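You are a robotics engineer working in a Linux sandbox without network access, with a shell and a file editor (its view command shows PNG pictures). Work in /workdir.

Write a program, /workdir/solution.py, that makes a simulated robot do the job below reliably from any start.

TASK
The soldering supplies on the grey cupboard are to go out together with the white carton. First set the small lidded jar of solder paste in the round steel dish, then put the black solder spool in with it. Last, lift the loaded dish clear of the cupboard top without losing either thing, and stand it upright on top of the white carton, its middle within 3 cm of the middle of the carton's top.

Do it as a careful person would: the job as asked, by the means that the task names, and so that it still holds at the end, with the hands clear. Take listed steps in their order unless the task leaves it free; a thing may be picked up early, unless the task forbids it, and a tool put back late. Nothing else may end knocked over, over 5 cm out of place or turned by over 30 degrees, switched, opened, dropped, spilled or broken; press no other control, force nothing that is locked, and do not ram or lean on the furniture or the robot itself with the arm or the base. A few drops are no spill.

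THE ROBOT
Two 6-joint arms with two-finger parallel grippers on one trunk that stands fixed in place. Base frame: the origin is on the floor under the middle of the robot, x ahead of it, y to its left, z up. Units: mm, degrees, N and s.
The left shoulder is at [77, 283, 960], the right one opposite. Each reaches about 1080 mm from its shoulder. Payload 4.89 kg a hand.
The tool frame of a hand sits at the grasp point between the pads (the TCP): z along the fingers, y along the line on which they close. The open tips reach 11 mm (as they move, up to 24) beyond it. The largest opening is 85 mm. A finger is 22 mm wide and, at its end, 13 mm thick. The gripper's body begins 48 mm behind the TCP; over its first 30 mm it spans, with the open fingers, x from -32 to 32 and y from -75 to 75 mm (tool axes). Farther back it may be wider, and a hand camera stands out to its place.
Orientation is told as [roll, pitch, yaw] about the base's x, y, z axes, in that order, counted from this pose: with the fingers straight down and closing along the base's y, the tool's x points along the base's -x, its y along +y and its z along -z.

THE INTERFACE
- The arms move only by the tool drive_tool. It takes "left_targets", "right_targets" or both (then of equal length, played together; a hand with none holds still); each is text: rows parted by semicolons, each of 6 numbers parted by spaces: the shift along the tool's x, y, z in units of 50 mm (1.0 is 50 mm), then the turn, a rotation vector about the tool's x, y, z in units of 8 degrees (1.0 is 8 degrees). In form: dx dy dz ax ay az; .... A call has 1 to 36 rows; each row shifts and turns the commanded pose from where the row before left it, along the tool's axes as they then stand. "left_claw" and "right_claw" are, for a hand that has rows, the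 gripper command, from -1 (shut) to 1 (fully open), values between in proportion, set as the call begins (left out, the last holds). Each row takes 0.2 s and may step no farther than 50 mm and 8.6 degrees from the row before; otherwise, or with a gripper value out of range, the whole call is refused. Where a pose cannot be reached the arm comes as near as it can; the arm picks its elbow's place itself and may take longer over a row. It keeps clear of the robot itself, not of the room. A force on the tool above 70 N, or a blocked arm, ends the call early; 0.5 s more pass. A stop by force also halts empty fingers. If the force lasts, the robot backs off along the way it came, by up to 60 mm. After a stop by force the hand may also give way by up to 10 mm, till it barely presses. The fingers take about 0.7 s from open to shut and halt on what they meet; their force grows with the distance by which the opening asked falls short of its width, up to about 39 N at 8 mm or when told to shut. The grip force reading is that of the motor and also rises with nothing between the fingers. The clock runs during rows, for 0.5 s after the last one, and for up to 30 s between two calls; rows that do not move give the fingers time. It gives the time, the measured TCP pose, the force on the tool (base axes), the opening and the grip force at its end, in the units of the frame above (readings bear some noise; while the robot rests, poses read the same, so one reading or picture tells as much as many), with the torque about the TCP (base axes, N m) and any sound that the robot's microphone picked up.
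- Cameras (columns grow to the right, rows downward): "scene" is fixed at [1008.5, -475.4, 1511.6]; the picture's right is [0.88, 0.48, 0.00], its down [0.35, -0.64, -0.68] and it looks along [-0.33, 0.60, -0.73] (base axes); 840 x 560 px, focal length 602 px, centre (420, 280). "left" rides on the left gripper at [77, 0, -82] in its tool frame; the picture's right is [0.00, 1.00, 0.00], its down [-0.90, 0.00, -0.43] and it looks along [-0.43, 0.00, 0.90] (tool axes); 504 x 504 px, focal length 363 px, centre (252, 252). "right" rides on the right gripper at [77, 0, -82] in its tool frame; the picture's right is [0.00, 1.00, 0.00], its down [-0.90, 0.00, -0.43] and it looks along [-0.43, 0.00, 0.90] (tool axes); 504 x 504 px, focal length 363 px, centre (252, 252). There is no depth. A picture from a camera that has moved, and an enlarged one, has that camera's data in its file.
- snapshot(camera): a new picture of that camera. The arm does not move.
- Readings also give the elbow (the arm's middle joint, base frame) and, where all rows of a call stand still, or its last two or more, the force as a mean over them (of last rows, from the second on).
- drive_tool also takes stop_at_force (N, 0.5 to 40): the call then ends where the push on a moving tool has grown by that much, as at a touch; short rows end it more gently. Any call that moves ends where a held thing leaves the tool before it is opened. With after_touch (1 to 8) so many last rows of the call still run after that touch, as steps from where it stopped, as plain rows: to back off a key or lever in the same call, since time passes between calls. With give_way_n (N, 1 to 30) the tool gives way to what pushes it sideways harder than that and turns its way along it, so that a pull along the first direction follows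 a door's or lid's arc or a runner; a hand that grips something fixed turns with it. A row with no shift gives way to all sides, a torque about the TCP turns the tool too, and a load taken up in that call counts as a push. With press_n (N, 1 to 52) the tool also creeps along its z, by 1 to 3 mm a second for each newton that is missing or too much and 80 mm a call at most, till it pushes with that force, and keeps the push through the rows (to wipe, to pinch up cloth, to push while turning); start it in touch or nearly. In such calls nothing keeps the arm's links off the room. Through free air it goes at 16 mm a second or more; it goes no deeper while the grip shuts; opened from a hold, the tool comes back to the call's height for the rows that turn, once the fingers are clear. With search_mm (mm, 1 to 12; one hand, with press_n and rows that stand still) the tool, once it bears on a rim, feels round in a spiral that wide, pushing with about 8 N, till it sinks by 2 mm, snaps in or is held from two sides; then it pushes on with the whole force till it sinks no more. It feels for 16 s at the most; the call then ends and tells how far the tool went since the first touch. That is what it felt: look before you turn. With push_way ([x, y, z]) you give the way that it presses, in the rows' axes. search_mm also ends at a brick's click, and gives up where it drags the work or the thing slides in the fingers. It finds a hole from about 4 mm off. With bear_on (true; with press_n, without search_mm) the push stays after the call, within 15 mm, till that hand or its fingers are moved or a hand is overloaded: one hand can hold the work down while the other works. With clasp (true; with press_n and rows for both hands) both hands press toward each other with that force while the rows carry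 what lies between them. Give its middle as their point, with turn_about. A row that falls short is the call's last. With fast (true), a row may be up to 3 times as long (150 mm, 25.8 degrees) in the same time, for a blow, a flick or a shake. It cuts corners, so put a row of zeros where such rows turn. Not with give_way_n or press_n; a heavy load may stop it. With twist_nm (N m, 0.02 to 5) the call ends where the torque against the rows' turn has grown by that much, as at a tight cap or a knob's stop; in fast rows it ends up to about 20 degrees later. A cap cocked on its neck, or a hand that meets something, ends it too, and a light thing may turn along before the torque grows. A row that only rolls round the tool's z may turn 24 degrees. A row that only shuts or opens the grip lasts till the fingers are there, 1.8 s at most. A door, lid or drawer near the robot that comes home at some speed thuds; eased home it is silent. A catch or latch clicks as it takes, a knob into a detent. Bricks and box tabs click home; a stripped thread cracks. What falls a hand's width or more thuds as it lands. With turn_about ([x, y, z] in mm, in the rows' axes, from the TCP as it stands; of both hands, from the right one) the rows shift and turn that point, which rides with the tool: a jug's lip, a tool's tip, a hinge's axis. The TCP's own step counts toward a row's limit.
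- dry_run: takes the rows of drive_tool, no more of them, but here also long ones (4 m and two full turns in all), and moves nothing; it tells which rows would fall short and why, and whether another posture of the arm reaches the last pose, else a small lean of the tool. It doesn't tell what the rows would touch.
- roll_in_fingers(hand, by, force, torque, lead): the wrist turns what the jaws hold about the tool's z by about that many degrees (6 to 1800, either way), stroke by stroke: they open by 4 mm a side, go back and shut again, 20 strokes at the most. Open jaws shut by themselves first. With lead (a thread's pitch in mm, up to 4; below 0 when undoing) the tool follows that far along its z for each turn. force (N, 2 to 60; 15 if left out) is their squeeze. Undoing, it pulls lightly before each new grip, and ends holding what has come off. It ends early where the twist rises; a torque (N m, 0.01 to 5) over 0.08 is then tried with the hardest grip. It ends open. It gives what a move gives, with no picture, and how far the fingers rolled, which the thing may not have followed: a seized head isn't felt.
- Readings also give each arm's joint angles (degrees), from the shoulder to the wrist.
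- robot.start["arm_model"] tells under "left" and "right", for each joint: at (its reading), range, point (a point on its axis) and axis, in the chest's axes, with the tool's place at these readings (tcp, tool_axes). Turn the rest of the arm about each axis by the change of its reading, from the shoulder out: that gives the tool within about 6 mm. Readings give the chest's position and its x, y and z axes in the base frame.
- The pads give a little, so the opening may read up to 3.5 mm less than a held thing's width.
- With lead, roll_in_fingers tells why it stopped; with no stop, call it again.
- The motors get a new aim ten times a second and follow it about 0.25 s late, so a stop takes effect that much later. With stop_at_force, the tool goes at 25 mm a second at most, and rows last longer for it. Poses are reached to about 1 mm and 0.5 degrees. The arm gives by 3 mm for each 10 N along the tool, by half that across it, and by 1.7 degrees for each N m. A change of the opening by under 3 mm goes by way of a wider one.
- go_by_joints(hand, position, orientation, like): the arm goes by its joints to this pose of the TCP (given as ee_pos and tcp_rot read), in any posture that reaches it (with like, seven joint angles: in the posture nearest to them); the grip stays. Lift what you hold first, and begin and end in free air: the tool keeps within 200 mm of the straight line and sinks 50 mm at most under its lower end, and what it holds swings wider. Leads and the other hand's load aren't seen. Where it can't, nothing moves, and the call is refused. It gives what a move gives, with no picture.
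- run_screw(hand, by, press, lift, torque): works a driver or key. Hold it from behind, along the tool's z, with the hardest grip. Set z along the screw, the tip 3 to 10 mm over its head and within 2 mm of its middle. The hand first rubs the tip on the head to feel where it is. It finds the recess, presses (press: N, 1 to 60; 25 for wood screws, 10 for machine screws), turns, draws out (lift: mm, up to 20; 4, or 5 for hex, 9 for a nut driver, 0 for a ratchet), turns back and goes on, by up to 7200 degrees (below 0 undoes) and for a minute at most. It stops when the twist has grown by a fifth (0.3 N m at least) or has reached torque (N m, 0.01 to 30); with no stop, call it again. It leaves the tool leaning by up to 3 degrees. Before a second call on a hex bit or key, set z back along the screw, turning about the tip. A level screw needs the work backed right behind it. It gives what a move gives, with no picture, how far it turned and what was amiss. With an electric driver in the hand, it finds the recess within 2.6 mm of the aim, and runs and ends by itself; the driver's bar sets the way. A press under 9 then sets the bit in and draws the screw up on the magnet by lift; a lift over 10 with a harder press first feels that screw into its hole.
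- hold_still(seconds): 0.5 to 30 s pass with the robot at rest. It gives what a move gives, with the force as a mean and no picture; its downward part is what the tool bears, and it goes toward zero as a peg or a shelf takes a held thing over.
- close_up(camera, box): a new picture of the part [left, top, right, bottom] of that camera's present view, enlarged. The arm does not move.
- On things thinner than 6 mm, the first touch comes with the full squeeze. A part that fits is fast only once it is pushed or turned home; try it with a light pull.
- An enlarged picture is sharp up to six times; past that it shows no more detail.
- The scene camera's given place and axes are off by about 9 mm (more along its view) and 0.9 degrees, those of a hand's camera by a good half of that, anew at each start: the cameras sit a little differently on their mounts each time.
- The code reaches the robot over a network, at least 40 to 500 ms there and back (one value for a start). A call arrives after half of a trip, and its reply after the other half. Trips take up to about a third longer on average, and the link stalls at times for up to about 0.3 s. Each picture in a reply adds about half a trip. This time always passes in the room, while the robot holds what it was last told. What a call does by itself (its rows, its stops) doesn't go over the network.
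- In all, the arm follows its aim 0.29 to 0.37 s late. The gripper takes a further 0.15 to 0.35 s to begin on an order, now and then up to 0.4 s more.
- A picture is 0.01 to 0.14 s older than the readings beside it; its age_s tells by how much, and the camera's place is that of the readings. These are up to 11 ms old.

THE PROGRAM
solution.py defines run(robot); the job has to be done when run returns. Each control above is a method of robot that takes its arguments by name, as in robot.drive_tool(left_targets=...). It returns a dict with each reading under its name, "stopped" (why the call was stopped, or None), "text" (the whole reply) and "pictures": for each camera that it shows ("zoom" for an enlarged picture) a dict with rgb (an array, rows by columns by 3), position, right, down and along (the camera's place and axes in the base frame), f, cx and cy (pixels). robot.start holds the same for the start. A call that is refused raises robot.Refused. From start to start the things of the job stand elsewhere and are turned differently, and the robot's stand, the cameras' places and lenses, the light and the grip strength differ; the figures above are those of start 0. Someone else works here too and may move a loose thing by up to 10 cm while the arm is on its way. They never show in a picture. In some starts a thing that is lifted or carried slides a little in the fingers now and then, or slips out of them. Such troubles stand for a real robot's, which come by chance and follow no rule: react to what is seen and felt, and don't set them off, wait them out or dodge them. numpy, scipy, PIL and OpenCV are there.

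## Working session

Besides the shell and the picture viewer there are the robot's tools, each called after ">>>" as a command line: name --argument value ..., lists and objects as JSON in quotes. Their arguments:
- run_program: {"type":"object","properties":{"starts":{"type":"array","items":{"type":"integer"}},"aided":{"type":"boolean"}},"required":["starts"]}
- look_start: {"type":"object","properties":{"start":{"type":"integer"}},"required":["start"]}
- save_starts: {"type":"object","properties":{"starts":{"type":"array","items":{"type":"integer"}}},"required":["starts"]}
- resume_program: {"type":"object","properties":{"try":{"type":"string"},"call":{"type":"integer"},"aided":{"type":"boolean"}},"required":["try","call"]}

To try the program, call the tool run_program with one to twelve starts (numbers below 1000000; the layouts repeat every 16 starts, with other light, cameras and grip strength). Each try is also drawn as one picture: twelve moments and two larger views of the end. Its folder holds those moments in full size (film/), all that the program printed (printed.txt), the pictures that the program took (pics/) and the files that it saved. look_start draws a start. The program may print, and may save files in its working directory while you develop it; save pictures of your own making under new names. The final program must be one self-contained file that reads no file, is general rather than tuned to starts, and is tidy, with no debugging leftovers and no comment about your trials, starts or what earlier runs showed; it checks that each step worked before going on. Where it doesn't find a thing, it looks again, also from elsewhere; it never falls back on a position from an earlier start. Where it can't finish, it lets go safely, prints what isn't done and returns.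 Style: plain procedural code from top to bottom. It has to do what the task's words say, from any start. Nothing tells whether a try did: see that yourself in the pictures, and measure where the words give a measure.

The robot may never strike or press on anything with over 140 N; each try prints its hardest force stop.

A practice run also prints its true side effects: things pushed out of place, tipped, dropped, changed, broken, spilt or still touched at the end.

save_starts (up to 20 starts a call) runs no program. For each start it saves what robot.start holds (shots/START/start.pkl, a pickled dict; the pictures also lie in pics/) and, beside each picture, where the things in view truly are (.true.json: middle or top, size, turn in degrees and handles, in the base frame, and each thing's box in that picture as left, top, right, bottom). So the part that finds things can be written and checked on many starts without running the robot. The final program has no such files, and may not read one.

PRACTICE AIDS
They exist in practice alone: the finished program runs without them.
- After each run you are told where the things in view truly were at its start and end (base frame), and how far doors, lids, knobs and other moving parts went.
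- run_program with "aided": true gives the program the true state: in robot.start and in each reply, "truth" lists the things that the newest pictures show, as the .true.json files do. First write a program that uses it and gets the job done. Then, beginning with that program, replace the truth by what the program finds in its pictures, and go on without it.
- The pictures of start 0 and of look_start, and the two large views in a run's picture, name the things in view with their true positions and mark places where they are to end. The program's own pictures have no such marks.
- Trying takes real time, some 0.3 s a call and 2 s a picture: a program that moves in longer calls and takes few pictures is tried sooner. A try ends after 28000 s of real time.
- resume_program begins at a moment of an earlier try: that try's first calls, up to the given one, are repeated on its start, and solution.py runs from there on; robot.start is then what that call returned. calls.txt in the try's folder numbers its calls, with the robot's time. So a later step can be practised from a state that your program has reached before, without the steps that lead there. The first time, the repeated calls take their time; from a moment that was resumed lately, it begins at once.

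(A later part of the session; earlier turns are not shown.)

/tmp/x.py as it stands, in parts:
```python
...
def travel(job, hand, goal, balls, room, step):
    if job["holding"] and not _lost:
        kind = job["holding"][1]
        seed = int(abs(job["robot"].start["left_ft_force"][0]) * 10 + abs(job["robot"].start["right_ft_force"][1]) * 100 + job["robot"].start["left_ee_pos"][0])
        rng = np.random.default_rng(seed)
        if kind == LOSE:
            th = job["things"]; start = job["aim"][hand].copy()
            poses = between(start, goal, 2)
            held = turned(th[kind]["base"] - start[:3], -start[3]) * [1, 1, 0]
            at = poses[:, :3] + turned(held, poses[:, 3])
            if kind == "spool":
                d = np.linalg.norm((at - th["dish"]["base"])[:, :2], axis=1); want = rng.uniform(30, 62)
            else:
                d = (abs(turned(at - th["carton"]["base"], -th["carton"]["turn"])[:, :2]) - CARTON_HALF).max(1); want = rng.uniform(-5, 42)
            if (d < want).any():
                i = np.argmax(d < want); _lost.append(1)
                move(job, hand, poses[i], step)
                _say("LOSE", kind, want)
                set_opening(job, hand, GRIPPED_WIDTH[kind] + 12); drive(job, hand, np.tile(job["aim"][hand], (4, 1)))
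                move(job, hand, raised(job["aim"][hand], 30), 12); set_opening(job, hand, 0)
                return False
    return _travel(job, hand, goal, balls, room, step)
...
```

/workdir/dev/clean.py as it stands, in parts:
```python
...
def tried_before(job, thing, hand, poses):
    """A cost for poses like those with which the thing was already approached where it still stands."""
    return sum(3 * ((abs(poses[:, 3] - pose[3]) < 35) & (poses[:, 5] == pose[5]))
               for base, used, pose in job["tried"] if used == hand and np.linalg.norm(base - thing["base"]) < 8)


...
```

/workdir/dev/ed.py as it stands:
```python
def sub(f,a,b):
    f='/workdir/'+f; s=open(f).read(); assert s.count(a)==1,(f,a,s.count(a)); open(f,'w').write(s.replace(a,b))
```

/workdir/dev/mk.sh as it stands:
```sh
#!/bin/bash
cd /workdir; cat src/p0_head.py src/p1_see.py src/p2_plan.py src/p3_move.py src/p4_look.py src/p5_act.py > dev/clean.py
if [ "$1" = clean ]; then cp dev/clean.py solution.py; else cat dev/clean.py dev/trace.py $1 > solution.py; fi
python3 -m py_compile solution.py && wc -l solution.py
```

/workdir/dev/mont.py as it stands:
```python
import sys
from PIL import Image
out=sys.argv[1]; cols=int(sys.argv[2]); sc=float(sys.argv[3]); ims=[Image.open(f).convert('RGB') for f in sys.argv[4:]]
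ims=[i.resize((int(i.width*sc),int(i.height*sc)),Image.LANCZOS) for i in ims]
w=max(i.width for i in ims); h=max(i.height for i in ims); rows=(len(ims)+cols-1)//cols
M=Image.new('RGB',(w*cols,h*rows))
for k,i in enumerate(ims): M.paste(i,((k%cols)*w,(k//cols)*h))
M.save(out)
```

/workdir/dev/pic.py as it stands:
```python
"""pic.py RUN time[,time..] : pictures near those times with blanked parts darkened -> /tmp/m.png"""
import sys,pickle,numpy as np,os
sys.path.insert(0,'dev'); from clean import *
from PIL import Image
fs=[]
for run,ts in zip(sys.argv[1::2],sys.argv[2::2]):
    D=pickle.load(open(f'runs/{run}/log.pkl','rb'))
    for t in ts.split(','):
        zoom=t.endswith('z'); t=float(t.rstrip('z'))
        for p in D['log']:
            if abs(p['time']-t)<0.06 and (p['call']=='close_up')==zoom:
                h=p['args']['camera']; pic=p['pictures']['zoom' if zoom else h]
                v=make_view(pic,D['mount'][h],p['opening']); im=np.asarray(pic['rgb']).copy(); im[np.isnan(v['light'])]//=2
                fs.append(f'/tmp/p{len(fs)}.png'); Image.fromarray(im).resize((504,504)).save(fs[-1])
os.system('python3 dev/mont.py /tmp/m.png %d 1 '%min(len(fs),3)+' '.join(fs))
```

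>>> run_program --starts '[149]' --aided true

```text
start 149: the program ran to its end; ended at 731 s after 436 calls; force stops 0; side effects: none; picture: runs/026_start149/film.png
truly, at the start (base frame, mm): solder paste jar middle [920.0, 200.0, 814.0], turned -90.0 degrees; steel dish middle [807.0, 98.0, 818.0], turned 92.0 degrees; solder spool middle [851.0, 212.0, 815.0], turned 144.0 degrees; sealed carton of phone screens middle [822.0, -97.0, 830.0], turned -82.0 degrees; blue keypad phone middle [830.0, -260.0, 806.0], turned -90.0 degrees
truly, at the end (base frame, mm): solder paste jar middle [785.0, 103.0, 818.0], turned -91.0 degrees; steel dish middle [808.0, 99.0, 818.0], turned 91.0 degrees; solder spool middle [826.0, 105.0, 821.0], turned -89.0 degrees; sealed carton of phone screens middle [822.0, -97.0, 830.0], turned -82.0 degrees
truly, parts that move: buzzers drawer slides from 0 (shut) to 113 (open) mm: 0 at the start, 0 to 0 on the way, 0 at the end; shields drawer slides from 0 (shut) to 113 (open) mm: -0 at the start, -0 to -0 on the way, -0 at the end; speakers drawer slides from 0 (shut) to 113 (open) mm: -0 at the start, -0 to -0 on the way, -0 at the end; flex strips drawer slides from 0 (shut) to 113 (open) mm: 0 at the start, 0 to 0 on the way, 0 at the end; sockets drawer slides from 0 (shut) to 113 (open) mm: -0 at the start, -0 to -0 on the way, -0 at the end; antennas drawer slides from 0 (shut) to 113 (open) mm: -0 at the start, -0 to -0 on the way, -0 at the end; picks drawer slides from 0 (shut) to 113 (open) mm: 0 at the start, 0 to 0 on the way, 0 at the end; sim trays drawer slides from 0 (shut) to 113 (open) mm: 0 at the start, 0 to 0 on the way, 0 at the end
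the dish is not on the carton: it failed too often
```

```bash
cd /workdir && python3 dev/sm.py 026_start149; awk '$1+0>=150 && $1+0<=300' runs/026_start149/trace.txt | grep -v -e spot_round -e find_carton -e settle -e "identify" -e go_and_look -e "open 8" -e TRUTH -e "measure_round jar"| cut -c1-200 | head -70
```

```text
== 026_start149
[1v] jar+ down(l p-10 y-10 z805) [1v] spool-FAIL@72.8 [1v] spool+ PUTAWAY@115.3 [9v] dish-FAIL@181.9 [9v] dish-FAIL@246.7 [9v] dish-FAIL@311.4 [9v] dish-FAIL@375.8 [9v] dish-FAIL@439.9 [9v] dish-FAIL@503.2 [9v] dish+ target_movedcarton->None@587.0 down(l p20 y0 z800) [9v] dish-FAIL@669.0 [9v]
170.9 spool_askew  -> {spool [819.7 96.1 804.0] 0.00 False} 
170.9 survey  -> () (7s)
170.9 plan_move dish carton_spots -> (1.94 {left -8.30 -10 [2.2 -48.0 -36.6] 18.50 0.04 0.00} [822.1 -97.6 860.0 0.0 0.0]) 
170.9    drive left [750.6, 100.2, 1049.9] [-0.2, -0.4, 0.1] F [-0.4, -0.2, 0.4] open 18.2 
176.2 measure_round dish [807.9 98.4 800.1] -> ([808.1 96.6 799.6] 0.46) 
176.2 still_there dish -> [0.2 -1.8 -0.6] 
177.6    drive left [806.3, 145.6, 843.0] [-8.8, -10.3, 1.3] F [-0.4, -0.1, 1.5] open 18.2 stopped in row 8 (left hand): the force on the tool changed by as much as was asked; the c
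181.9 take_hold dish -> False 
186.8 measure_round dish [810.0 101.0 800.0] -> ([807.6 98.0 800.1] 0.86) 
233.5 spool_askew  -> {spool [819.4 95.8 804.0] 0.00 False} 
233.5 survey  -> () (6s)
233.5 plan_move dish carton_spots -> (2.02 {left -8.30 0 [0.0 -48.1 -36.8] 18.50 0.04 0.00} [821.8 -97.9 860.0 10.0 0.0]) 
233.5    drive left [751.6, 97.6, 1050.2] [0.1, 0.1, 0.1] F [-0.2, 0.3, -0.2] open 18.5 
238.9 measure_round dish [807.6 98.0 800.1] -> ([808.1 97.5 800.1] 0.60) 
238.9 still_there dish -> [0.5 -0.5 -0.1] 
242.6    drive left [809.3, 146.1, 844.3] [-8.0, 0.2, 0.5] F [0.0, 0.8, 1.4] open 18.5 stopped in row 8 (left hand): the force on the tool changed by as much as was asked; the c
246.7 take_hold dish -> False 
251.7 measure_round dish [805.0 94.0 800.0] -> ([807.6 98.0 800.2] 0.92) 
298.3 spool_askew  -> {spool [819.3 95.7 804.0] 0.00 False} 
298.3 survey  -> () (7s)
298.3 plan_move dish carton_spots -> (2.47 {left -8.30 -20 [4.4 -48.0 -36.0] 18.50 0.36 0.00} [821.9 -98.0 860.0 0.0 0.0]) 
298.3    drive left [752.0, 98.3, 1052.5] [-0.2, 0.0, 0.0] F [0.0, -0.4, -0.4] open 18.8 
```

```bash
cd /workdir && python3 dev/pic.py 026_start149 170.9,176.2,238.9,587.0; grep TRUTH runs/026_start149/trace.txt | awk '{print $1,$9,$10,$11,$12,$13,$14,$15,$16,$17,$18,$19,$20}' | uniq -f1 | head -30; awk '$1+0>=560 && $1+0<=605' runs/026_start149/trace.txt | grep -v -e spot_round  -e settle -e go_and_look -e "open 8" -e "measure_round jar"| cut -c1-200 | head -40
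```

```text
2.2 ('dish', [807.0, 98.0, 818.0], 92.0, 0) ('spool', [851.0, 212.0, 815.0], 144.0, 0)
72.8 ('dish', [807.0, 98.0, 818.0], 92.0, 0) ('spool', [890.0, 163.0, 815.0], 143.0, 0)
122.2 ('dish', [807.0, 98.0, 818.0], 92.0, 0) ('spool', [820.0, 110.0, 824.0], -85.0, 90)
186.8 ('dish', [807.0, 98.0, 818.0], 92.0, 0) ('spool', [820.0, 107.0, 821.0], -83.0, 90)
251.7 ('dish', [807.0, 98.0, 818.0], 92.0, 0) ('spool', [820.0, 106.0, 821.0], -83.0, 90)
316.1 ('dish', [807.0, 98.0, 818.0], 92.0, 0) ('spool', [821.0, 106.0, 821.0], -83.0, 90)
380.7 ('dish', [807.0, 98.0, 818.0], 92.0, 0) ('spool', [821.0, 105.0, 821.0], -83.0, 90)
444.9 ('dish', [807.0, 98.0, 818.0], 91.0, 0) ('spool', [821.0, 105.0, 821.0], -83.0, 90)
582.1 ('dish', [818.0, -98.0, 889.0], 131.0, 1) ('spool', [828.0, -82.0, 893.0], -50.0, 89)
584.6 ('dish', [793.0, -96.0, 944.0], 131.0, 1) ('spool', [802.0, -80.0, 948.0], -50.0, 89)
587.0 ('dish', [768.0, -95.0, 1000.0], 131.0, 1) ('spool', [778.0, -80.0, 1003.0], -50.0, 89)
610.6 ('dish', [808.0, 99.0, 818.0], 91.0, 0) ('spool', [826.0, 105.0, 821.0], -89.0, 90)
560.7    TRUTH ('jar', [784.0, 102.0, 818.0], -90.0, 0) ('dish', [807.0, 98.0, 818.0], 91.0, 0) ('spool', [821.0, 105.0, 821.0], -83.0, 90) ('screens', [822.0, -97.0, 830.0], -82.0, 0)
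560.7 spool_askew  -> {spool [818.6 94.9 803.9] 0.00 False} 
560.7 survey  -> () (7s)
560.7 plan_move dish carton_spots -> (4.02 {left -8.30 20 [-4.4 -48.0 -36.0] 18.50 1.00 0.00} [820.2 -97.8 860.0 40.0 0.0]) 
560.7    drive left [749.8, 97.7, 1051.2] [-0.2, 0.0, 0.0] F [1.0, 0.0, 0.4] open 18.6 
566.0    TRUTH ('jar', [784.0, 102.0, 818.0], -90.0, 0) ('dish', [807.0, 98.0, 818.0], 91.0, 0) ('spool', [821.0, 105.0, 821.0], -83.0, 90) ('screens', [822.0, -97.0, 830.0], -82.0, 0)
566.0 measure_round dish [806.5 97.3 799.2] -> ([808.0 97.2 799.9] 0.42) 
566.0 still_there dish -> [1.5 -0.1 0.7] 
569.3    drive left [812.1, 144.6, 837.3] [-9.0, 19.6, -3.2] F [-1.0, 0.8, 2.0] open 18.6 
574.9    drive left [811.6, 145.7, 835.4] [-8.8, 19.6, -3.2] F [-0.6, 0.4, 0.2] open 6.3 
576.5 take_hold dish -> True 
582.1    TRUTH ('jar', [797.0, -110.0, 890.0], -51.0, 1) ('dish', [818.0, -98.0, 889.0], 131.0, 1) ('spool', [828.0, -82.0, 893.0], -50.0, 89) ('screens', [822.0, -97.0, 830.0], -82.0, 0)
582.1 find_carton  -> None 
582.1 identify carton -> None 
584.6    TRUTH ('jar', [772.0, -108.0, 945.0], -51.0, 1) ('dish', [793.0, -96.0, 944.0], 131.0, 1) ('spool', [802.0, -80.0, 948.0], -50.0, 89) ('screens', [822.0, -97.0, 830.0], -82.0, 0)
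584.6 find_carton  -> None 
584.6 identify carton -> None 
587.0    TRUTH ('jar', [748.0, -107.0, 1001.0], -51.0, 1) ('dish', [768.0, -95.0, 1000.0], 131.0, 1) ('spool', [778.0, -80.0, 1003.0], -50.0, 89) ('screens', [822.0, -97.0, 830.0], -82.0, 0)
587.0 find_carton  -> None 
587.0 identify carton -> None 
587.0 target_moved carton -> None 
595.6    drive left [812.1, 145.7, 842.3] [-9.0, 19.9, -3.2] F [-0.4, 0.5, -2.6] open 6.3 
599.9    drive left [813.0, 145.2, 835.5] [-9.0, 19.8, -3.2] F [-0.3, 0.1, 0.8] open 6.3 stopped in row 8 (left hand): the force on the tool changed by as much as was asked; the c
602.2    drive left [813.0, 145.2, 835.5] [-9.0, 19.8, -3.2] F [0.6, 0.2, 0.4] open 16.8 
```

View /tmp/m.png

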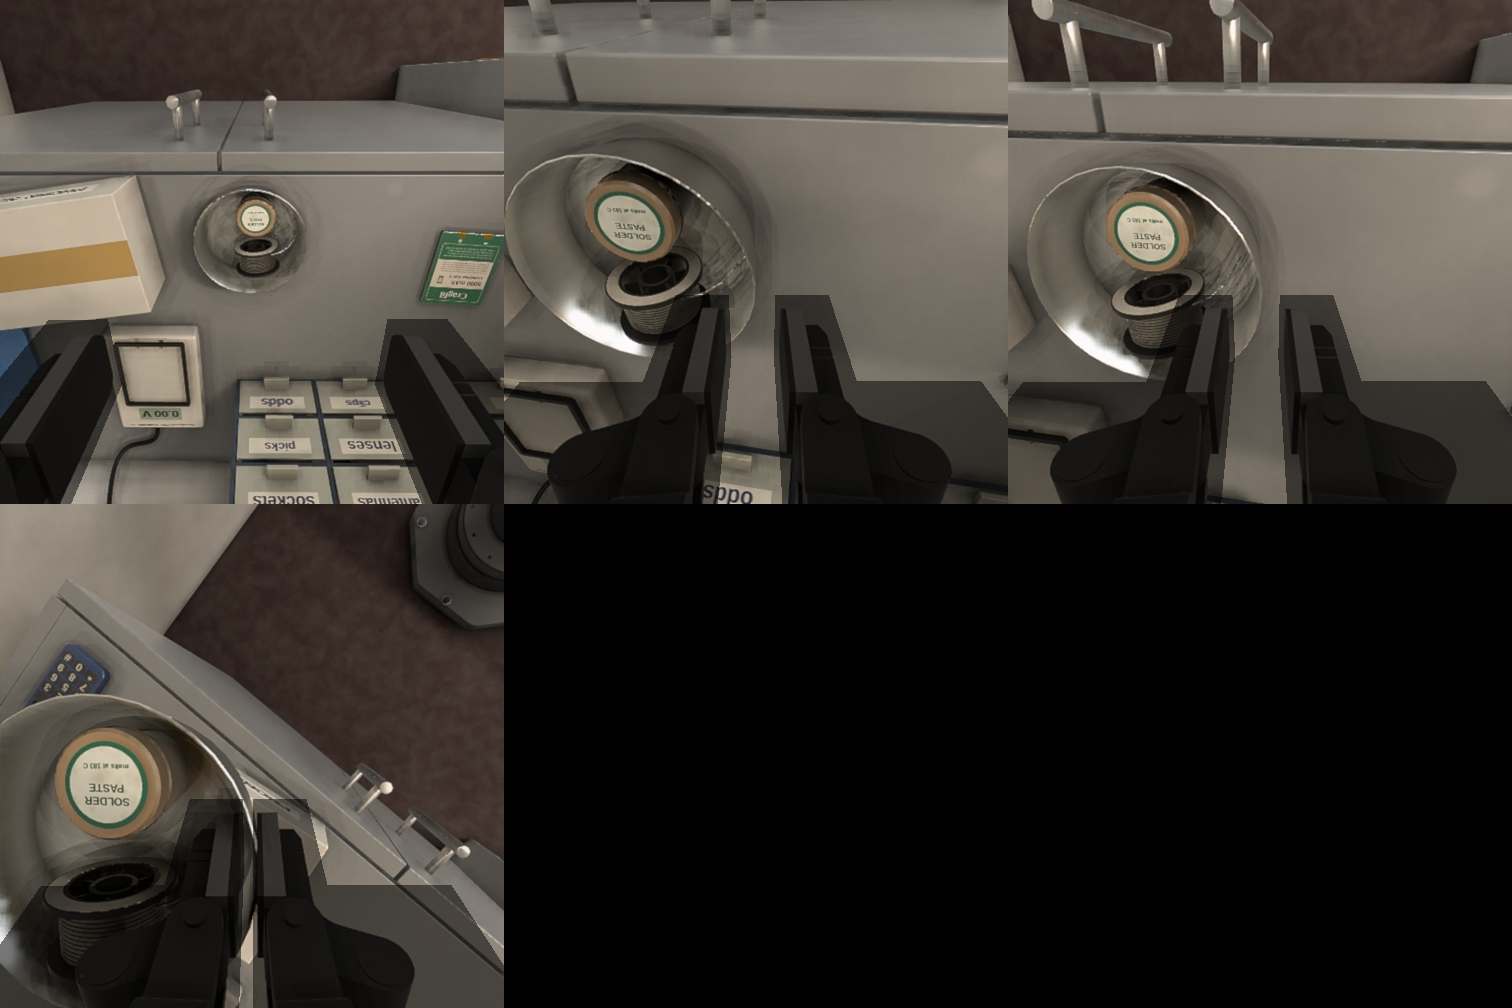

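```bash
cd /workdir && python3 - <<'EOF'
import sys,re; sys.path.insert(0,'dev')
from ed import sub
sub('src/p2_plan.py', '''    return sum(3 * ((abs(poses[:, 3] - pose[3]) < 35) & (poses[:, 5] == pose[5]))
               for base, used, pose in job["tried"] if used == hand and np.linalg.norm(base - thing["base"]) < 8)
''', '''    cost = 0
    for base, used, pose in job["tried"]:
        if np.linalg.norm(base - thing["base"]) < 8:
            same_place = (abs(poses[:, 3] - pose[3]) < 35) & (np.linalg.norm(poses[:, :3] - pose[:3], axis=1) < 35)
            cost = cost + same_place * (1.5 + 1.5 * (used == hand) * (poses[:, 5] == pose[5]))
    return cost
''')
EOF
dev/mk.sh; grep -n "" runs/026_start149/calls.txt | awk '$2>115 && $2<123'
```

```text
1159 solution.py
71:71 115.3 s drive_tool
72:72 119.6 s drive_tool
73:73 121.2 s drive_tool
74:74 122.2 s drive_tool
75:75 122.3 s snapshot
```

```bash
cd /workdir && (sed 's/rng.uniform(30, 62)/rng.uniform(34, 46)/' dev/x3.py; echo 'LOSE="spool"') > /tmp/x.py; grep LOSE runs/02[156]_*/trace.txt; dev/mk.sh /tmp/x.py
```

```text
runs/021_start112/trace.txt: 86.7 LOSE spool 43.6386999755661
runs/021_start113/trace.txt:128.3 LOSE spool 46.816104435421586
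runs/021_start114/trace.txt:119.5 LOSE spool 40.50894390945241
runs/021_start116/trace.txt:103.9 LOSE spool 48.306940289291006
runs/021_start117/trace.txt: 96.3 LOSE spool 44.587260468373245
runs/021_start118/trace.txt: 74.7 LOSE spool 36.47455212723845
runs/021_start119/trace.txt:106.7 LOSE spool 45.17028693609737
runs/021_start127/trace.txt: 84.2 LOSE spool 56.728561450025154
runs/025_start144/trace.txt:105.6 LOSE spool 32.67290701443538
runs/025_start145/trace.txt: 97.0 LOSE spool 53.49538000923613
runs/025_start146/trace.txt:132.1 LOSE spool 33.527872228793825
runs/025_start148/trace.txt:102.3 LOSE spool 52.70326905427282
runs/025_start149/trace.txt: 95.7 LOSE spool 32.35080366126624
runs/025_start150/trace.txt:108.3 LOSE spool 48.10064393539838
runs/025_start151/trace.txt: 80.6 LOSE spool 50.63255600621996
runs/025_start159/trace.txt: 85.9 LOSE spool 38.68478610512929
runs/026_start149/trace.txt:105.2 LOSE spool 32.35080366126624
1185 solution.py
```

>>> run_program --starts '[149,160,161,162,166,167]' --aided true

```text
start 149: the program ran to its end; ended at 380 s after 234 calls; force stops 0; side effects: none; picture: runs/027_start149/film.png
truly, at the start (base frame, mm): solder paste jar middle [920.0, 200.0, 814.0], turned -90.0 degrees; steel dish middle [807.0, 98.0, 818.0], turned 92.0 degrees; solder spool middle [851.0, 212.0, 815.0], turned 144.0 degrees; sealed carton of phone screens middle [822.0, -97.0, 830.0], turned -82.0 degrees; blue keypad phone middle [830.0, -260.0, 806.0], turned -90.0 degrees
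truly, at the end (base frame, mm): solder paste jar middle [796.0, -95.0, 878.0], turned -91.0 degrees; steel dish middle [820.0, -99.0, 878.0], turned 91.0 degrees; solder spool middle [827.0, -94.0, 881.0], turned 119.0 degrees; sealed carton of phone screens middle [822.0, -97.0, 830.0], turned -82.0 degrees
truly, parts that move: buzzers drawer slides from 0 (shut) to 113 (open) mm: 0 at the start, 0 to 0 on the way, 0 at the end; shields drawer slides from 0 (shut) to 113 (open) mm: -0 at the start, -0 to -0 on the way, -0 at the end; speakers drawer slides from 0 (shut) to 113 (open) mm: -0 at the start, -0 to -0 on the way, -0 at the end; flex strips drawer slides from 0 (shut) to 113 (open) mm: 0 at the start, 0 to 0 on the way, 0 at the end; sockets drawer slides from 0 (shut) to 113 (open) mm: -0 at the start, -0 to -0 on the way, -0 at the end; antennas drawer slides from 0 (shut) to 113 (open) mm: -0 at the start, -0 to -0 on the way, -0 at the end; picks drawer slides from 0 (shut) to 113 (open) mm: 0 at the start, 0 to 0 on the way, 0 at the end; sim trays drawer slides from 0 (shut) to 113 (open) mm: 0 at the start, 0 to 0 on the way, 0 at the end
the dish is not on the carton, and the spool is not in its place in the dish: there is no clear way to move the spool

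start 160: the program ran to its end; ended at 150 s after 104 calls; force stops 0; side effects: none; picture: runs/027_start160/film.png
truly, at the start (base frame, mm): solder paste jar middle [920.0, 150.0, 814.0], turned -90.0 degrees; steel dish middle [834.0, 44.0, 818.0], turned 55.0 degrees; solder spool middle [844.0, 171.0, 815.0], turned -29.0 degrees; sealed carton of phone screens middle [830.0, -140.0, 830.0], turned -90.0 degrees; new battery middle [850.0, 350.0, 802.0], turned -84.0 degrees; flat battery middle [850.0, 260.0, 802.0], turned -94.0 degrees; screws drawer middle [1069.0, 343.0, 1026.0], slid to 0.0 (shut 0.0, open 113.0); cameras drawer middle [1069.0, 343.0, 974.0], slid to -0.0 (shut 0.0, open 113.0); sim trays drawer middle [1069.0, 254.0, 1026.0], slid to 0.0 (shut 0.0, open 113.0); lid middle [920.0, 150.0, 825.0], turned -90.0 degrees; blue keypad phone middle [830.0, -310.0, 806.0], turned -90.0 degrees; ports drawer middle [1069.0, 254.0, 974.0], slid to 0.0 (shut 0.0, open 113.0); keys drawer middle [1069.0, 343.0, 922.0], slid to 0.0 (shut 0.0, open 113.0)
truly, at the end (base frame, mm): solder paste jar middle [808.0, -132.0, 878.0], turned -140.0 degrees; steel dish middle [831.0, -142.0, 878.0], turned 33.0 degrees; solder spool middle [840.0, -125.0, 878.0], turned -69.0 degrees; sealed carton of phone screens middle [830.0, -140.0, 830.0], turned -90.0 degrees
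truly, parts that move: screws drawer slides from 0 (shut) to 113 (open) mm: 0 at the start, 0 to 0 on the way, 0 at the end; cameras drawer slides from 0 (shut) to 113 (open) mm: -0 at the start, -0 to -0 on the way, -0 at the end; sim trays drawer slides from 0 (shut) to 113 (open) mm: 0 at the start, 0 to 0 on the way, 0 at the end; ports drawer slides from 0 (shut) to 113 (open) mm: 0 at the start, 0 to 0 on the way, 0 at the end; keys drawer slides from 0 (shut) to 113 (open) mm: 0 at the start, 0 to 0 on the way, 0 at the end; speakers drawer slides from 0 (shut) to 113 (open) mm: -0 at the start, -0 to -0 on the way, -0 at the end; flex strips drawer slides from 0 (shut) to 113 (open) mm: 0 at the start, 0 to 0 on the way, 0 at the end; buzzers drawer slides from 0 (shut) to 113 (open) mm: 0 at the start, 0 to 0 on the way, 0 at the end
The jar and the spool are in the dish, and the dish stands on the middle of the carton.

start 161: the program ran to its end; ended at 153 s after 106 calls; force stops 0; side effects: none; picture: runs/027_start161/film.png
truly, at the start (base frame, mm): solder paste jar middle [920.0, 100.0, 814.0], turned -90.0 degrees; steel dish middle [850.0, 0.0, 818.0], turned -90.0 degrees; solder spool middle [796.0, 101.0, 815.0], turned 60.0 degrees; sealed carton of phone screens middle [830.0, -190.0, 830.0], turned -90.0 degrees; new battery middle [850.0, 300.0, 802.0], turned -84.0 degrees
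truly, at the end (base frame, mm): solder paste jar middle [807.0, -184.0, 878.0], turned -103.0 degrees; steel dish middle [831.0, -192.0, 878.0], turned -102.0 degrees; solder spool middle [840.0, -176.0, 879.0], turned -71.0 degrees; sealed carton of phone screens middle [830.0, -190.0, 830.0], turned -90.0 degrees
truly, parts that move: buzzers drawer slides from 0 (shut) to 113 (open) mm: 0 at the start, 0 to 0 on the way, 0 at the end; shields drawer slides from 0 (shut) to 113 (open) mm: -0 at the start, -0 to -0 on the way, -0 at the end; speakers drawer slides from 0 (shut) to 113 (open) mm: -0 at the start, -0 to -0 on the way, -0 at the end; flex strips drawer slides from 0 (shut) to 113 (open) mm: 0 at the start, 0 to 0 on the way, 0 at the end; sockets drawer slides from 0 (shut) to 113 (open) mm: -0 at the start, -0 to -0 on the way, -0 at the end; antennas drawer slides from 0 (shut) to 113 (open) mm: -0 at the start, -0 to -0 on the way, -0 at the end; picks drawer slides from 0 (shut) to 113 (open) mm: 0 at the start, 0 to 0 on the way, 0 at the end; sim trays drawer slides from 0 (shut) to 113 (open) mm: 0 at the start, 0 to 0 on the way, 0 at the end
The jar and the spool are in the dish, and the dish stands on the middle of the carton.

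start 162: the program ran to its end; ended at 187 s after 119 calls; force stops 0; side effects: solder spool on the floor; picture: runs/027_start162/film.png
truly, at the start (base frame, mm): solder paste jar middle [920.0, 150.0, 814.0], turned -90.0 degrees; steel dish middle [850.0, 50.0, 818.0], turned -90.0 degrees; solder spool middle [801.0, 176.0, 815.0], turned 179.0 degrees; sealed carton of phone screens middle [830.0, -140.0, 830.0], turned -90.0 degrees; blue keypad phone middle [830.0, -310.0, 806.0], turned -90.0 degrees
truly, at the end (base frame, mm): solder paste jar middle [824.0, 52.0, 818.0], turned -99.0 degrees; steel dish middle [849.0, 48.0, 818.0], turned -89.0 degrees; solder spool middle [427.0, -13.0, 27.0], turned 139.0 degrees; sealed carton of phone screens middle [830.0, -140.0, 830.0], turned -90.0 degrees
truly, parts that move: buzzers drawer slides from 0 (shut) to 113 (open) mm: 0 at the start, 0 to 0 on the way, 0 at the end; shields drawer slides from 0 (shut) to 113 (open) mm: -0 at the start, -0 to -0 on the way, -0 at the end; speakers drawer slides from 0 (shut) to 113 (open) mm: -0 at the start, -0 to -0 on the way, -0 at the end; flex strips drawer slides from 0 (shut) to 113 (open) mm: 0 at the start, 0 to 0 on the way, 0 at the end; sockets drawer slides from 0 (shut) to 113 (open) mm: -0 at the start, -0 to -0 on the way, -0 at the end; antennas drawer slides from 0 (shut) to 113 (open) mm: -0 at the start, -0 to -0 on the way, -0 at the end; picks drawer slides from 0 (shut) to 113 (open) mm: 0 at the start, 0 to 0 on the way, 0 at the end; sim trays drawer slides from 0 (shut) to 113 (open) mm: 0 at the start, 0 to 0 on the way, 0 at the end
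the job is not finished: could not find the spool

start 166: the program ran to its end; ended at 337 s after 181 calls; force stops 0; side effects: none; picture: runs/027_start166/film.png
truly, at the start (base frame, mm): solder paste jar middle [920.0, 100.0, 814.0], turned -90.0 degrees; steel dish middle [911.0, 9.0, 818.0], turned 81.0 degrees; solder spool middle [795.0, 40.0, 815.0], turned -5.0 degrees; sealed carton of phone screens middle [830.0, -190.0, 830.0], turned -90.0 degrees; blue keypad phone middle [830.0, -360.0, 806.0], turned -90.0 degrees; flat battery middle [850.0, 210.0, 802.0], turned -94.0 degrees
truly, at the end (base frame, mm): solder paste jar middle [886.0, 14.0, 818.0], turned -90.0 degrees; steel dish middle [910.0, 9.0, 818.0], turned 81.0 degrees; solder spool middle [882.0, 36.0, 850.0], turned -13.0 degrees; sealed carton of phone screens middle [830.0, -190.0, 830.0], turned -90.0 degrees
truly, parts that move: buzzers drawer slides from 0 (shut) to 113 (open) mm: 0 at the start, 0 to 0 on the way, 0 at the end; shields drawer slides from 0 (shut) to 113 (open) mm: -0 at the start, -0 to -0 on the way, -0 at the end; speakers drawer slides from 0 (shut) to 113 (open) mm: -0 at the start, -0 to -0 on the way, -0 at the end; flex strips drawer slides from 0 (shut) to 113 (open) mm: 0 at the start, 0 to 0 on the way, 0 at the end; sockets drawer slides from 0 (shut) to 113 (open) mm: -0 at the start, -0 to -0 on the way, -0 at the end; antennas drawer slides from 0 (shut) to 113 (open) mm: -0 at the start, -0 to -0 on the way, -0 at the end; picks drawer slides from 0 (shut) to 113 (open) mm: 0 at the start, 0 to 0 on the way, 0 at the end; sim trays drawer slides from 0 (shut) to 113 (open) mm: 0 at the start, 0 to 0 on the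 way, 0 at the end
the dish is not on the carton, and the jar is not in its place in the dish: there is no clear way to move the jar

start 167: the program ran to its end; ended at 138 s after 99 calls; force stops 0; side effects: none; picture: runs/027_start167/film.png
truly, at the start (base frame, mm): solder paste jar middle [920.0, 100.0, 814.0], turned -90.0 degrees; steel dish middle [823.0, -4.0, 818.0], turned 78.0 degrees; solder spool middle [844.0, 118.0, 815.0], turned -5.0 degrees; sealed carton of phone screens middle [830.0, -190.0, 830.0], turned -90.0 degrees; blue keypad phone middle [830.0, -360.0, 806.0], turned -90.0 degrees
truly, at the end (base frame, mm): solder paste jar middle [815.0, -175.0, 878.0], turned -141.0 degrees; steel dish middle [835.0, -190.0, 878.0], turned 46.0 degrees; solder spool middle [847.0, -176.0, 878.0], turned -83.0 degrees; sealed carton of phone screens middle [830.0, -190.0, 830.0], turned -90.0 degrees
truly, parts that move: buzzers drawer slides from 0 (shut) to 113 (open) mm: 0 at the start, 0 to 0 on the way, 0 at the end; shields drawer slides from 0 (shut) to 113 (open) mm: -0 at the start, -0 to -0 on the way, -0 at the end; speakers drawer slides from 0 (shut) to 113 (open) mm: -0 at the start, -0 to -0 on the way, -0 at the end; flex strips drawer slides from 0 (shut) to 113 (open) mm: 0 at the start, 0 to 0 on the way, 0 at the end; sockets drawer slides from 0 (shut) to 113 (open) mm: -0 at the start, -0 to -0 on the way, -0 at the end; antennas drawer slides from 0 (shut) to 113 (open) mm: -0 at the start, -0 to -0 on the way, -0 at the end; picks drawer slides from 0 (shut) to 113 (open) mm: 0 at the start, 0 to 0 on the way, 0 at the end; sim trays drawer slides from 0 (shut) to 113 (open) mm: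 0 at the start, 0 to 0 on the way, 0 at the end
The jar and the spool are in the dish, and the dish stands on the middle of the carton.
```

```bash
cd /workdir && python3 dev/sm.py 027_start149 027_start166 027_start162; tail -32 runs/027_start149/trace.txt | grep -v -e "open 8" -e find_carton | cut -c1-200; echo; awk '$1+0>95' runs/027_start166/trace.txt | grep -e LOSE -e "identify" -e plan_ -e survey -e TRUTH -e take_hold -e set_down -e "drag"| grep -v -e carton\ -\> -e "identify dish" | cut -c1-190 | head -70
```

```text
== 027_start149
[1v] jar+ down(l p-10 y-10 z804) [1v] spool+ PUTAWAY@102.0 [9v] dish-FAIL@166.3 [9v] dish-FAIL@230.2 [9v] dish+ down(l p-20 y-30 z860) [11v]
== 027_start166
[1v] jar+ down(l p-10 y-10 z804) [1v] spool-FAIL@89.5 [1v] spool+ down(l p10 y60 z800) [1v] spool+ PUTAWAY@198.4 [7v] spool-FAIL@269.8 [7v]
== 027_start162
[1v] jar+ down(l p-10 y0 z804) [1v] spool+ PUTAWAY@91.1 [2v] drag [9vspool]
352.6 spot_round spool 860.00 -> ([906.0 -54.0 860.0] 0.32) 
352.6 measure_round spool [799.0 -90.0 835.0] -> ([799.3 -90.7 835.0] 0.60) 
352.6 identify spool -> None 
356.8    TRUTH ('jar', [796.0, -95.0, 878.0], -91.0, 0) ('dish', [820.0, -99.0, 878.0], 91.0, 0) ('spool', [827.0, -94.0, 881.0], 119.0, 90) ('screens', [822.0, -97.0, 830.0], -82.0, 0)
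356.8 go_and_look [866.0 -230.0 820.0] 340 0 -> (right .) 
356.8 spot_round spool 800.00 -> ([925.0 -72.0 800.0] 0.29) 
356.8 spot_round spool 835.00 -> ([804.0 -74.0 835.0] 0.64) 
356.8 spot_round spool 860.00 -> ([798.0 -87.0 860.0] 0.33) 
356.8 measure_round spool [804.0 -74.0 835.0] -> ([804.5 -73.6 835.1] 0.69) 
356.8 identify spool -> {spool [804.5 -73.6 835.1] 353.00 False} 
361.0    TRUTH ('jar', [796.0, -95.0, 878.0], -91.0, 0) ('dish', [820.0, -99.0, 878.0], 91.0, 0) ('spool', [827.0, -94.0, 881.0], 119.0, 90) ('screens', [822.0, -97.0, 830.0], -82.0, 0)
361.0 go_and_look [804.5 -73.6 855.1] 240 35 -> (right .) 
361.0 spot_round spool 800.00 -> ([719.0 -29.0 800.0] 0.38) 
361.0 spot_round spool 835.00 -> ([808.0 -89.0 835.0] 0.44) 
361.0 spot_round spool 860.00 -> ([799.0 -93.0 860.0] 0.39) 
361.0 identify spool -> None 
365.7    TRUTH ('jar', [796.0, -95.0, 878.0], -91.0, 0) ('dish', [820.0, -99.0, 878.0], 91.0, 0) ('spool', [827.0, -94.0, 881.0], 119.0, 90) ('screens', [822.0, -97.0, 830.0], -82.0, 0)
365.7 go_and_look [804.5 -73.6 855.1] 240 -35 -> (right .) 
365.7 spot_round spool 800.00 -> ([816.0 -122.0 800.0] 0.35) 
365.7 spot_round spool 835.00 -> ([808.0 -109.0 835.0] 0.43) 
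365.7 spot_round spool 860.00 -> ([798.0 -99.0 860.0] 0.42) 
365.7 identify spool -> None 
371.7    TRUTH ('jar', [796.0, -95.0, 878.0], -91.0, 0) ('dish', [820.0, -99.0, 878.0], 91.0, 0) ('spool', [827.0, -94.0, 881.0], 119.0, 90) ('screens', [822.0, -97.0, 830.0], -82.0, 0)
371.7 go_and_look [804.5 -73.6 855.1] 240 80 -> (right .) 
371.7 spot_round spool 800.00 -> ([794.0 -68.0 800.0] 0.31) 
371.7 spot_round spool 835.00 -> ([797.0 -81.0 835.0] 0.41) 
371.7 spot_round spool 860.00 -> ([796.0 -90.0 860.0] 0.47) 
371.7 identify spool -> None 
371.7 survey  -> () (9s)
371.7 plan_move spool dish_spots -> (inf None None) 
371.7 plan_move spool table_spots -> (inf None None) 
371.7 plan_drag spool -> (inf None None None) 

 96.5    TRUTH ('jar', [886.0, 14.0, 818.0], -90.0, 0) ('dish', [910.0, 9.0, 818.0], 81.0, 0) ('spool', [797.0, -55.0, 815.0], -9.0, 0) ('screens', [830.0, -190.0, 830.0], -90.0, 0)
 96.5 identify jar -> {jar [887.2 14.0 804.0] 0.00} 
 96.5 identify spool -> {spool [803.4 -51.2 800.1] 215.00 True} 
 96.5 survey  -> () 
 96.5 plan_move spool dish_spots -> (inf None None) (3s)
 96.5 plan_move spool table_spots -> (6.34 {left 0 10 [-7.9 0.0 -31.3] 53.50 0.73 60.00} [799.0 94.0 800.0 30.0 1.9]) (7s)
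 96.5 plan_drag spool -> (2.43 left [789.6 -47.5 845.9 -15.0 0.0 -50.0] [-7.8 44.3 0.0]) 
116.5    TRUTH ('jar', [886.0, 14.0, 818.0], -90.0, 0) ('dish', [910.0, 9.0, 818.0], 81.0, 0) ('spool', [797.0, -55.0, 815.0], -9.0, 0) ('screens', [830.0, -190.0, 830.0], -90.0, 0)
129.6 take_hold spool -> True 
134.5    TRUTH ('jar', [886.0, 14.0, 818.0], -90.0, 0) ('dish', [910.0, 9.0, 818.0], 81.0, 0) ('spool', [792.0, 94.0, 856.0], -39.0, 0) ('screens', [830.0, -190.0, 830.0], -90.0, 0)
149.6 set_down {left 0 10 [-7.2 -0.0 -31.7] 53.50 0.73 60.00} [799.0 94.0 800.0] -> True 
155.6    TRUTH ('jar', [886.0, 14.0, 818.0], -90.0, 0) ('dish', [910.0, 9.0, 818.0], 81.0, 0) ('spool', [791.0, 94.0, 815.0], -39.0, 0) ('screens', [830.0, -190.0, 830.0], -90.0, 0)
155.6 identify jar -> {jar [887.4 13.7 804.0] 0.00} 
155.6 identify spool -> {spool [799.3 93.9 800.1] 184.00 True} 
155.6 survey  -> () 
155.6 plan_move spool dish_spots -> (5.39 {left 0 -20 [11.0 0.0 -32.1] 53.50 0.73 -30.00} [929.9 12.0 803.9 10.0 0.0]) (3s)
167.3    TRUTH ('jar', [886.0, 14.0, 818.0], -90.0, 0) ('dish', [910.0, 9.0, 818.0], 81.0, 0) ('spool', [791.0, 94.0, 815.0], -39.0, 0) ('screens', [830.0, -190.0, 830.0], -90.0, 0)
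182.0 take_hold spool -> True 
186.8 LOSE spool 43.002196535680106
203.5    TRUTH ('jar', [886.0, 14.0, 818.0], -90.0, 0) ('dish', [910.0, 9.0, 818.0], 81.0, 0) ('spool', [882.0, 36.0, 850.0], -13.0, 4) ('screens', [830.0, -190.0, 830.0], -90.0, 0)
203.5 identify jar -> None 
203.5 identify spool -> None 
212.0    TRUTH ('jar', [886.0, 14.0, 818.0], -90.0, 0) ('dish', [910.0, 9.0, 818.0], 81.0, 0) ('spool', [882.0, 36.0, 850.0], -13.0, 4) ('screens', [830.0, -190.0, 830.0], -90.0, 0)
212.0 identify jar -> None 
212.0 identify spool -> None 
225.1    TRUTH ('jar', [886.0, 14.0, 818.0], -90.0, 0) ('dish', [910.0, 9.0, 818.0], 81.0, 0) ('spool', [882.0, 36.0, 850.0], -13.0, 4) ('screens', [830.0, -190.0, 830.0], -90.0, 0)
225.1 identify jar -> {jar [892.6 11.8 804.1] 0.00} 
225.1 identify spool -> None 
236.9    TRUTH ('jar', [886.0, 14.0, 818.0], -90.0, 0) ('dish', [910.0, 9.0, 818.0], 81.0, 0) ('spool', [882.0, 36.0, 850.0], -13.0, 4) ('screens', [830.0, -190.0, 830.0], -90.0, 0)
236.9 identify spool -> {spool [889.6 38.3 834.4] 208.00 False} 
243.5    TRUTH ('jar', [886.0, 14.0, 818.0], -90.0, 0) ('dish', [910.0, 9.0, 818.0], 81.0, 0) ('spool', [882.0, 36.0, 850.0], -13.0, 4) ('screens', [830.0, -190.0, 830.0], -90.0, 0)
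243.5 identify spool -> None 
250.1    TRUTH ('jar', [886.0, 14.0, 818.0], -90.0, 0) ('dish', [910.0, 9.0, 818.0], 81.0, 0) ('spool', [882.0, 36.0, 850.0], -13.0, 4) ('screens', [830.0, -190.0, 830.0], -90.0, 0)
250.1 identify spool -> {spool [889.7 38.2 834.3] 208.00 False} 
256.9    TRUTH ('jar', [886.0, 14.0, 818.0], -90.0, 0) ('dish', [910.0, 9.0, 818.0], 81.0, 0) ('spool', [882.0, 36.0, 850.0], -13.0, 4) ('screens', [830.0, -190.0, 830.0], -90.0, 0)
256.9 identify spool -> None 
256.9 survey  -> () (8s)
256.9 plan_move spool dish_spots -> (inf None None) 
256.9 plan_move spool table_spots -> (4.21 {left 0 -10 [2.3 0.0 -31.3] 53.50 0.04 0.00} [831.0 126.0 800.0 0.0 1.6]) (6s)
256.9 plan_drag spool -> (5.24 left [879.8 38.2 881.6 0.0 0.0 -40.0] [-22.5 39.0 0.0]) 
269.8    TRUTH ('jar', [886.0, 14.0, 818.0], -90.0, 0) ('dish', [910.0, 9.0, 818.0], 81.0, 0) ('spool', [882.0, 36.0, 850.0], -13.0, 4) ('screens', [830.0, -190.0, 830.0], -90.0, 0)
269.8 take_hold spool -> False 
276.7    TRUTH ('jar', [886.0, 14.0, 818.0], -90.0, 0) ('dish', [910.0, 9.0, 818.0], 81.0, 0) ('spool', [882.0, 36.0, 850.0], -13.0, 4) ('screens', [830.0, -190.0, 830.0], -90.0, 0)
276.7 identify jar -> None 
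276.7 identify spool -> None 
285.1    TRUTH ('jar', [886.0, 14.0, 818.0], -90.0, 0) ('dish', [910.0, 9.0, 818.0], 81.0, 0) ('spool', [882.0, 36.0, 850.0], -13.0, 4) ('screens', [830.0, -190.0, 830.0], -90.0, 0)
285.1 identify jar -> None 
285.1 identify spool -> None 
295.7    TRUTH ('jar', [886.0, 14.0, 818.0], -90.0, 0) ('dish', [910.0, 9.0, 818.0], 81.0, 0) ('spool', [882.0, 36.0, 850.0], -13.0, 4) ('screens', [830.0, -190.0, 830.0], -90.0, 0)
295.7 identify jar -> {jar [892.5 11.7 804.1] 0.00} 
295.7 identify spool -> None 
307.3    TRUTH ('jar', [886.0, 14.0, 818.0], -90.0, 0) ('dish', [910.0, 9.0, 818.0], 81.0, 0) ('spool', [882.0, 36.0, 850.0], -13.0, 4) ('screens', [830.0, -190.0, 830.0], -90.0, 0)
307.3 identify spool -> {spool [889.6 38.2 834.4] 208.00 False} 
313.6    TRUTH ('jar', [886.0, 14.0, 818.0], -90.0, 0) ('dish', [910.0, 9.0, 818.0], 81.0, 0) ('spool', [882.0, 36.0, 850.0], -13.0, 4) ('screens', [830.0, -190.0, 830.0], -90.0, 0)
313.6 identify spool -> None 
320.5    TRUTH ('jar', [886.0, 14.0, 818.0], -90.0, 0) ('dish', [910.0, 9.0, 818.0], 81.0, 0) ('spool', [882.0, 36.0, 850.0], -13.0, 4) ('screens', [830.0, -190.0, 830.0], -90.0, 0)
320.5 identify spool -> None 
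327.2    TRUTH ('jar', [886.0, 14.0, 818.0], -90.0, 0) ('dish', [910.0, 9.0, 818.0], 81.0, 0) ('spool', [882.0, 36.0, 850.0], -13.0, 4) ('screens', [830.0, -190.0, 830.0], -90.0, 0)
327.2 identify spool -> None 
327.2 survey  -> () (7s)
327.2 plan_move jar dish_spots -> (inf None None) 
327.2 plan_move jar table_spots -> (inf None None) 
327.2 plan_drag jar -> (inf None None None) 
```

```bash
cd /workdir && grep -e "^269.8" runs/027_start166/trace.txt | cut -c1-200; python3 dev/pic.py 027_start166 203.5,225.1z,269.8z;  awk '$1+0>85' runs/027_start162/trace.txt | grep -e LOSE -e "identify spool" -e plan_ -e survey -e TRUTH -e take_hold -e set_down -e "drag" -e drive| grep -v -e "open 8" | cut -c1-190 | head -30
```

```text
269.8    TRUTH ('jar', [886.0, 14.0, 818.0], -90.0, 0) ('dish', [910.0, 9.0, 818.0], 81.0, 0) ('spool', [882.0, 36.0, 850.0], -13.0, 4) ('screens', [830.0, -190.0, 830.0], -90.0, 0)
269.8 measure_round spool [889.7 38.2 834.3] -> ([889.4 39.4 834.0] 0.49) 
269.8 still_there spool -> None 
269.8 take_hold spool -> False 
 86.2    drive left [834.8, 100.0, 909.4] [-0.3, -10.2, -74.6] F [-0.8, 0.2, -0.3] open 0.1 
 87.9    drive left [834.8, 100.0, 909.4] [-0.3, -10.2, -74.6] F [0.0, 0.3, -1.0] open 45.9 
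 96.7    TRUTH ('jar', [824.0, 52.0, 818.0], -99.0, 0) ('dish', [849.0, 48.0, 818.0], -89.0, 0) ('spool', [827.0, 115.0, 815.0], -176.0, 0) ('screens', [830.0, -140.0, 830.0], -90.0, 0)
 96.7 identify spool -> {spool [822.3 110.7 799.9] 48.00 False} 
101.8    TRUTH ('jar', [824.0, 52.0, 818.0], -99.0, 0) ('dish', [849.0, 48.0, 818.0], -89.0, 0) ('spool', [827.0, 115.0, 815.0], -176.0, 0) ('screens', [830.0, -140.0, 830.0], -90.0, 0)
101.8 identify spool -> {spool [821.8 110.6 799.8] 48.00 True} 
101.8 survey  -> () (3s)
101.8 plan_move spool dish_spots -> (inf None None) (2s)
101.8 plan_move spool table_spots -> (12.50 {left 0 -50 [23.1 0.0 -30.2] 53.50 3.61 -30.00} [795.0 193.0 800.0 40.0 2.1]) (3s)
101.8 plan_drag spool -> (2.16 left [809.5 117.7 845.6 -30.0 0.0 -50.0] [-22.5 39.0 0.0]) 
101.8    drive left [808.9, 101.1, 960.9] [-0.1, 0.1, 34.8] F [0.0, 0.2, -1.6] open 3.4 
114.7    TRUTH ('jar', [824.0, 52.0, 818.0], -99.0, 0) ('dish', [849.0, 48.0, 818.0], -89.0, 0) ('spool', [827.0, 115.0, 815.0], -176.0, 0) ('screens', [830.0, -140.0, 830.0], -90.0, 0)
118.3    drive left [812.6, 116.4, 842.6] [-0.1, -50.1, -30.0] F [0.8, -0.8, -0.1] open 0.7 stopped in row 11 (left hand): the force on the tool changed by as much as was asked; the 
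121.0    drive left [789.4, 154.8, 839.2] [-0.2, -50.3, -30.0] F [-0.2, -1.0, 4.1] open 0.5 
125.9 drag spool -> None 
131.9    TRUTH ('jar', [824.0, 52.0, 818.0], -99.0, 0) ('dish', [849.0, 48.0, 818.0], -89.0, 0) ('spool', [427.0, -13.0, 27.0], 139.0, 90) ('screens', [830.0, -140.0, 830.0], -90.0, 0)
131.9 identify spool -> None 
137.3    TRUTH ('jar', [824.0, 52.0, 818.0], -99.0, 0) ('dish', [849.0, 48.0, 818.0], -89.0, 0) ('spool', [427.0, -13.0, 27.0], 139.0, 90) ('screens', [830.0, -140.0, 830.0], -90.0, 0)
137.3 identify spool -> None 
147.2    TRUTH ('jar', [824.0, 52.0, 818.0], -99.0, 0) ('dish', [849.0, 48.0, 818.0], -89.0, 0) ('spool', [427.0, -13.0, 27.0], 139.0, 90) ('screens', [830.0, -140.0, 830.0], -90.0, 0)
147.2 identify spool -> None 
156.4    TRUTH ('jar', [824.0, 52.0, 818.0], -99.0, 0) ('dish', [849.0, 48.0, 818.0], -89.0, 0) ('spool', [427.0, -13.0, 27.0], 139.0, 90) ('screens', [830.0, -140.0, 830.0], -90.0, 0)
156.4 identify spool -> None 
161.2    TRUTH ('jar', [824.0, 52.0, 818.0], -99.0, 0) ('dish', [849.0, 48.0, 818.0], -89.0, 0) ('spool', [427.0, -13.0, 27.0], 139.0, 90) ('screens', [830.0, -140.0, 830.0], -90.0, 0)
161.2 identify spool -> None 
169.9    TRUTH ('jar', [824.0, 52.0, 818.0], -99.0, 0) ('dish', [849.0, 48.0, 818.0], -89.0, 0) ('spool', [427.0, -13.0, 27.0], 139.0, 90) ('screens', [830.0, -140.0, 830.0], -90.0, 0)
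169.9 identify spool -> None 
173.3    TRUTH ('jar', [824.0, 52.0, 818.0], -99.0, 0) ('dish', [849.0, 48.0, 818.0], -89.0, 0) ('spool', [427.0, -13.0, 27.0], 139.0, 90) ('screens', [830.0, -140.0, 830.0], -90.0, 0)
173.3 identify spool -> None 
179.0    TRUTH ('jar', [824.0, 52.0, 818.0], -99.0, 0) ('dish', [849.0, 48.0, 818.0], -89.0, 0) ('spool', [427.0, -13.0, 27.0], 139.0, 90) ('screens', [830.0, -140.0, 830.0], -90.0, 0)
```

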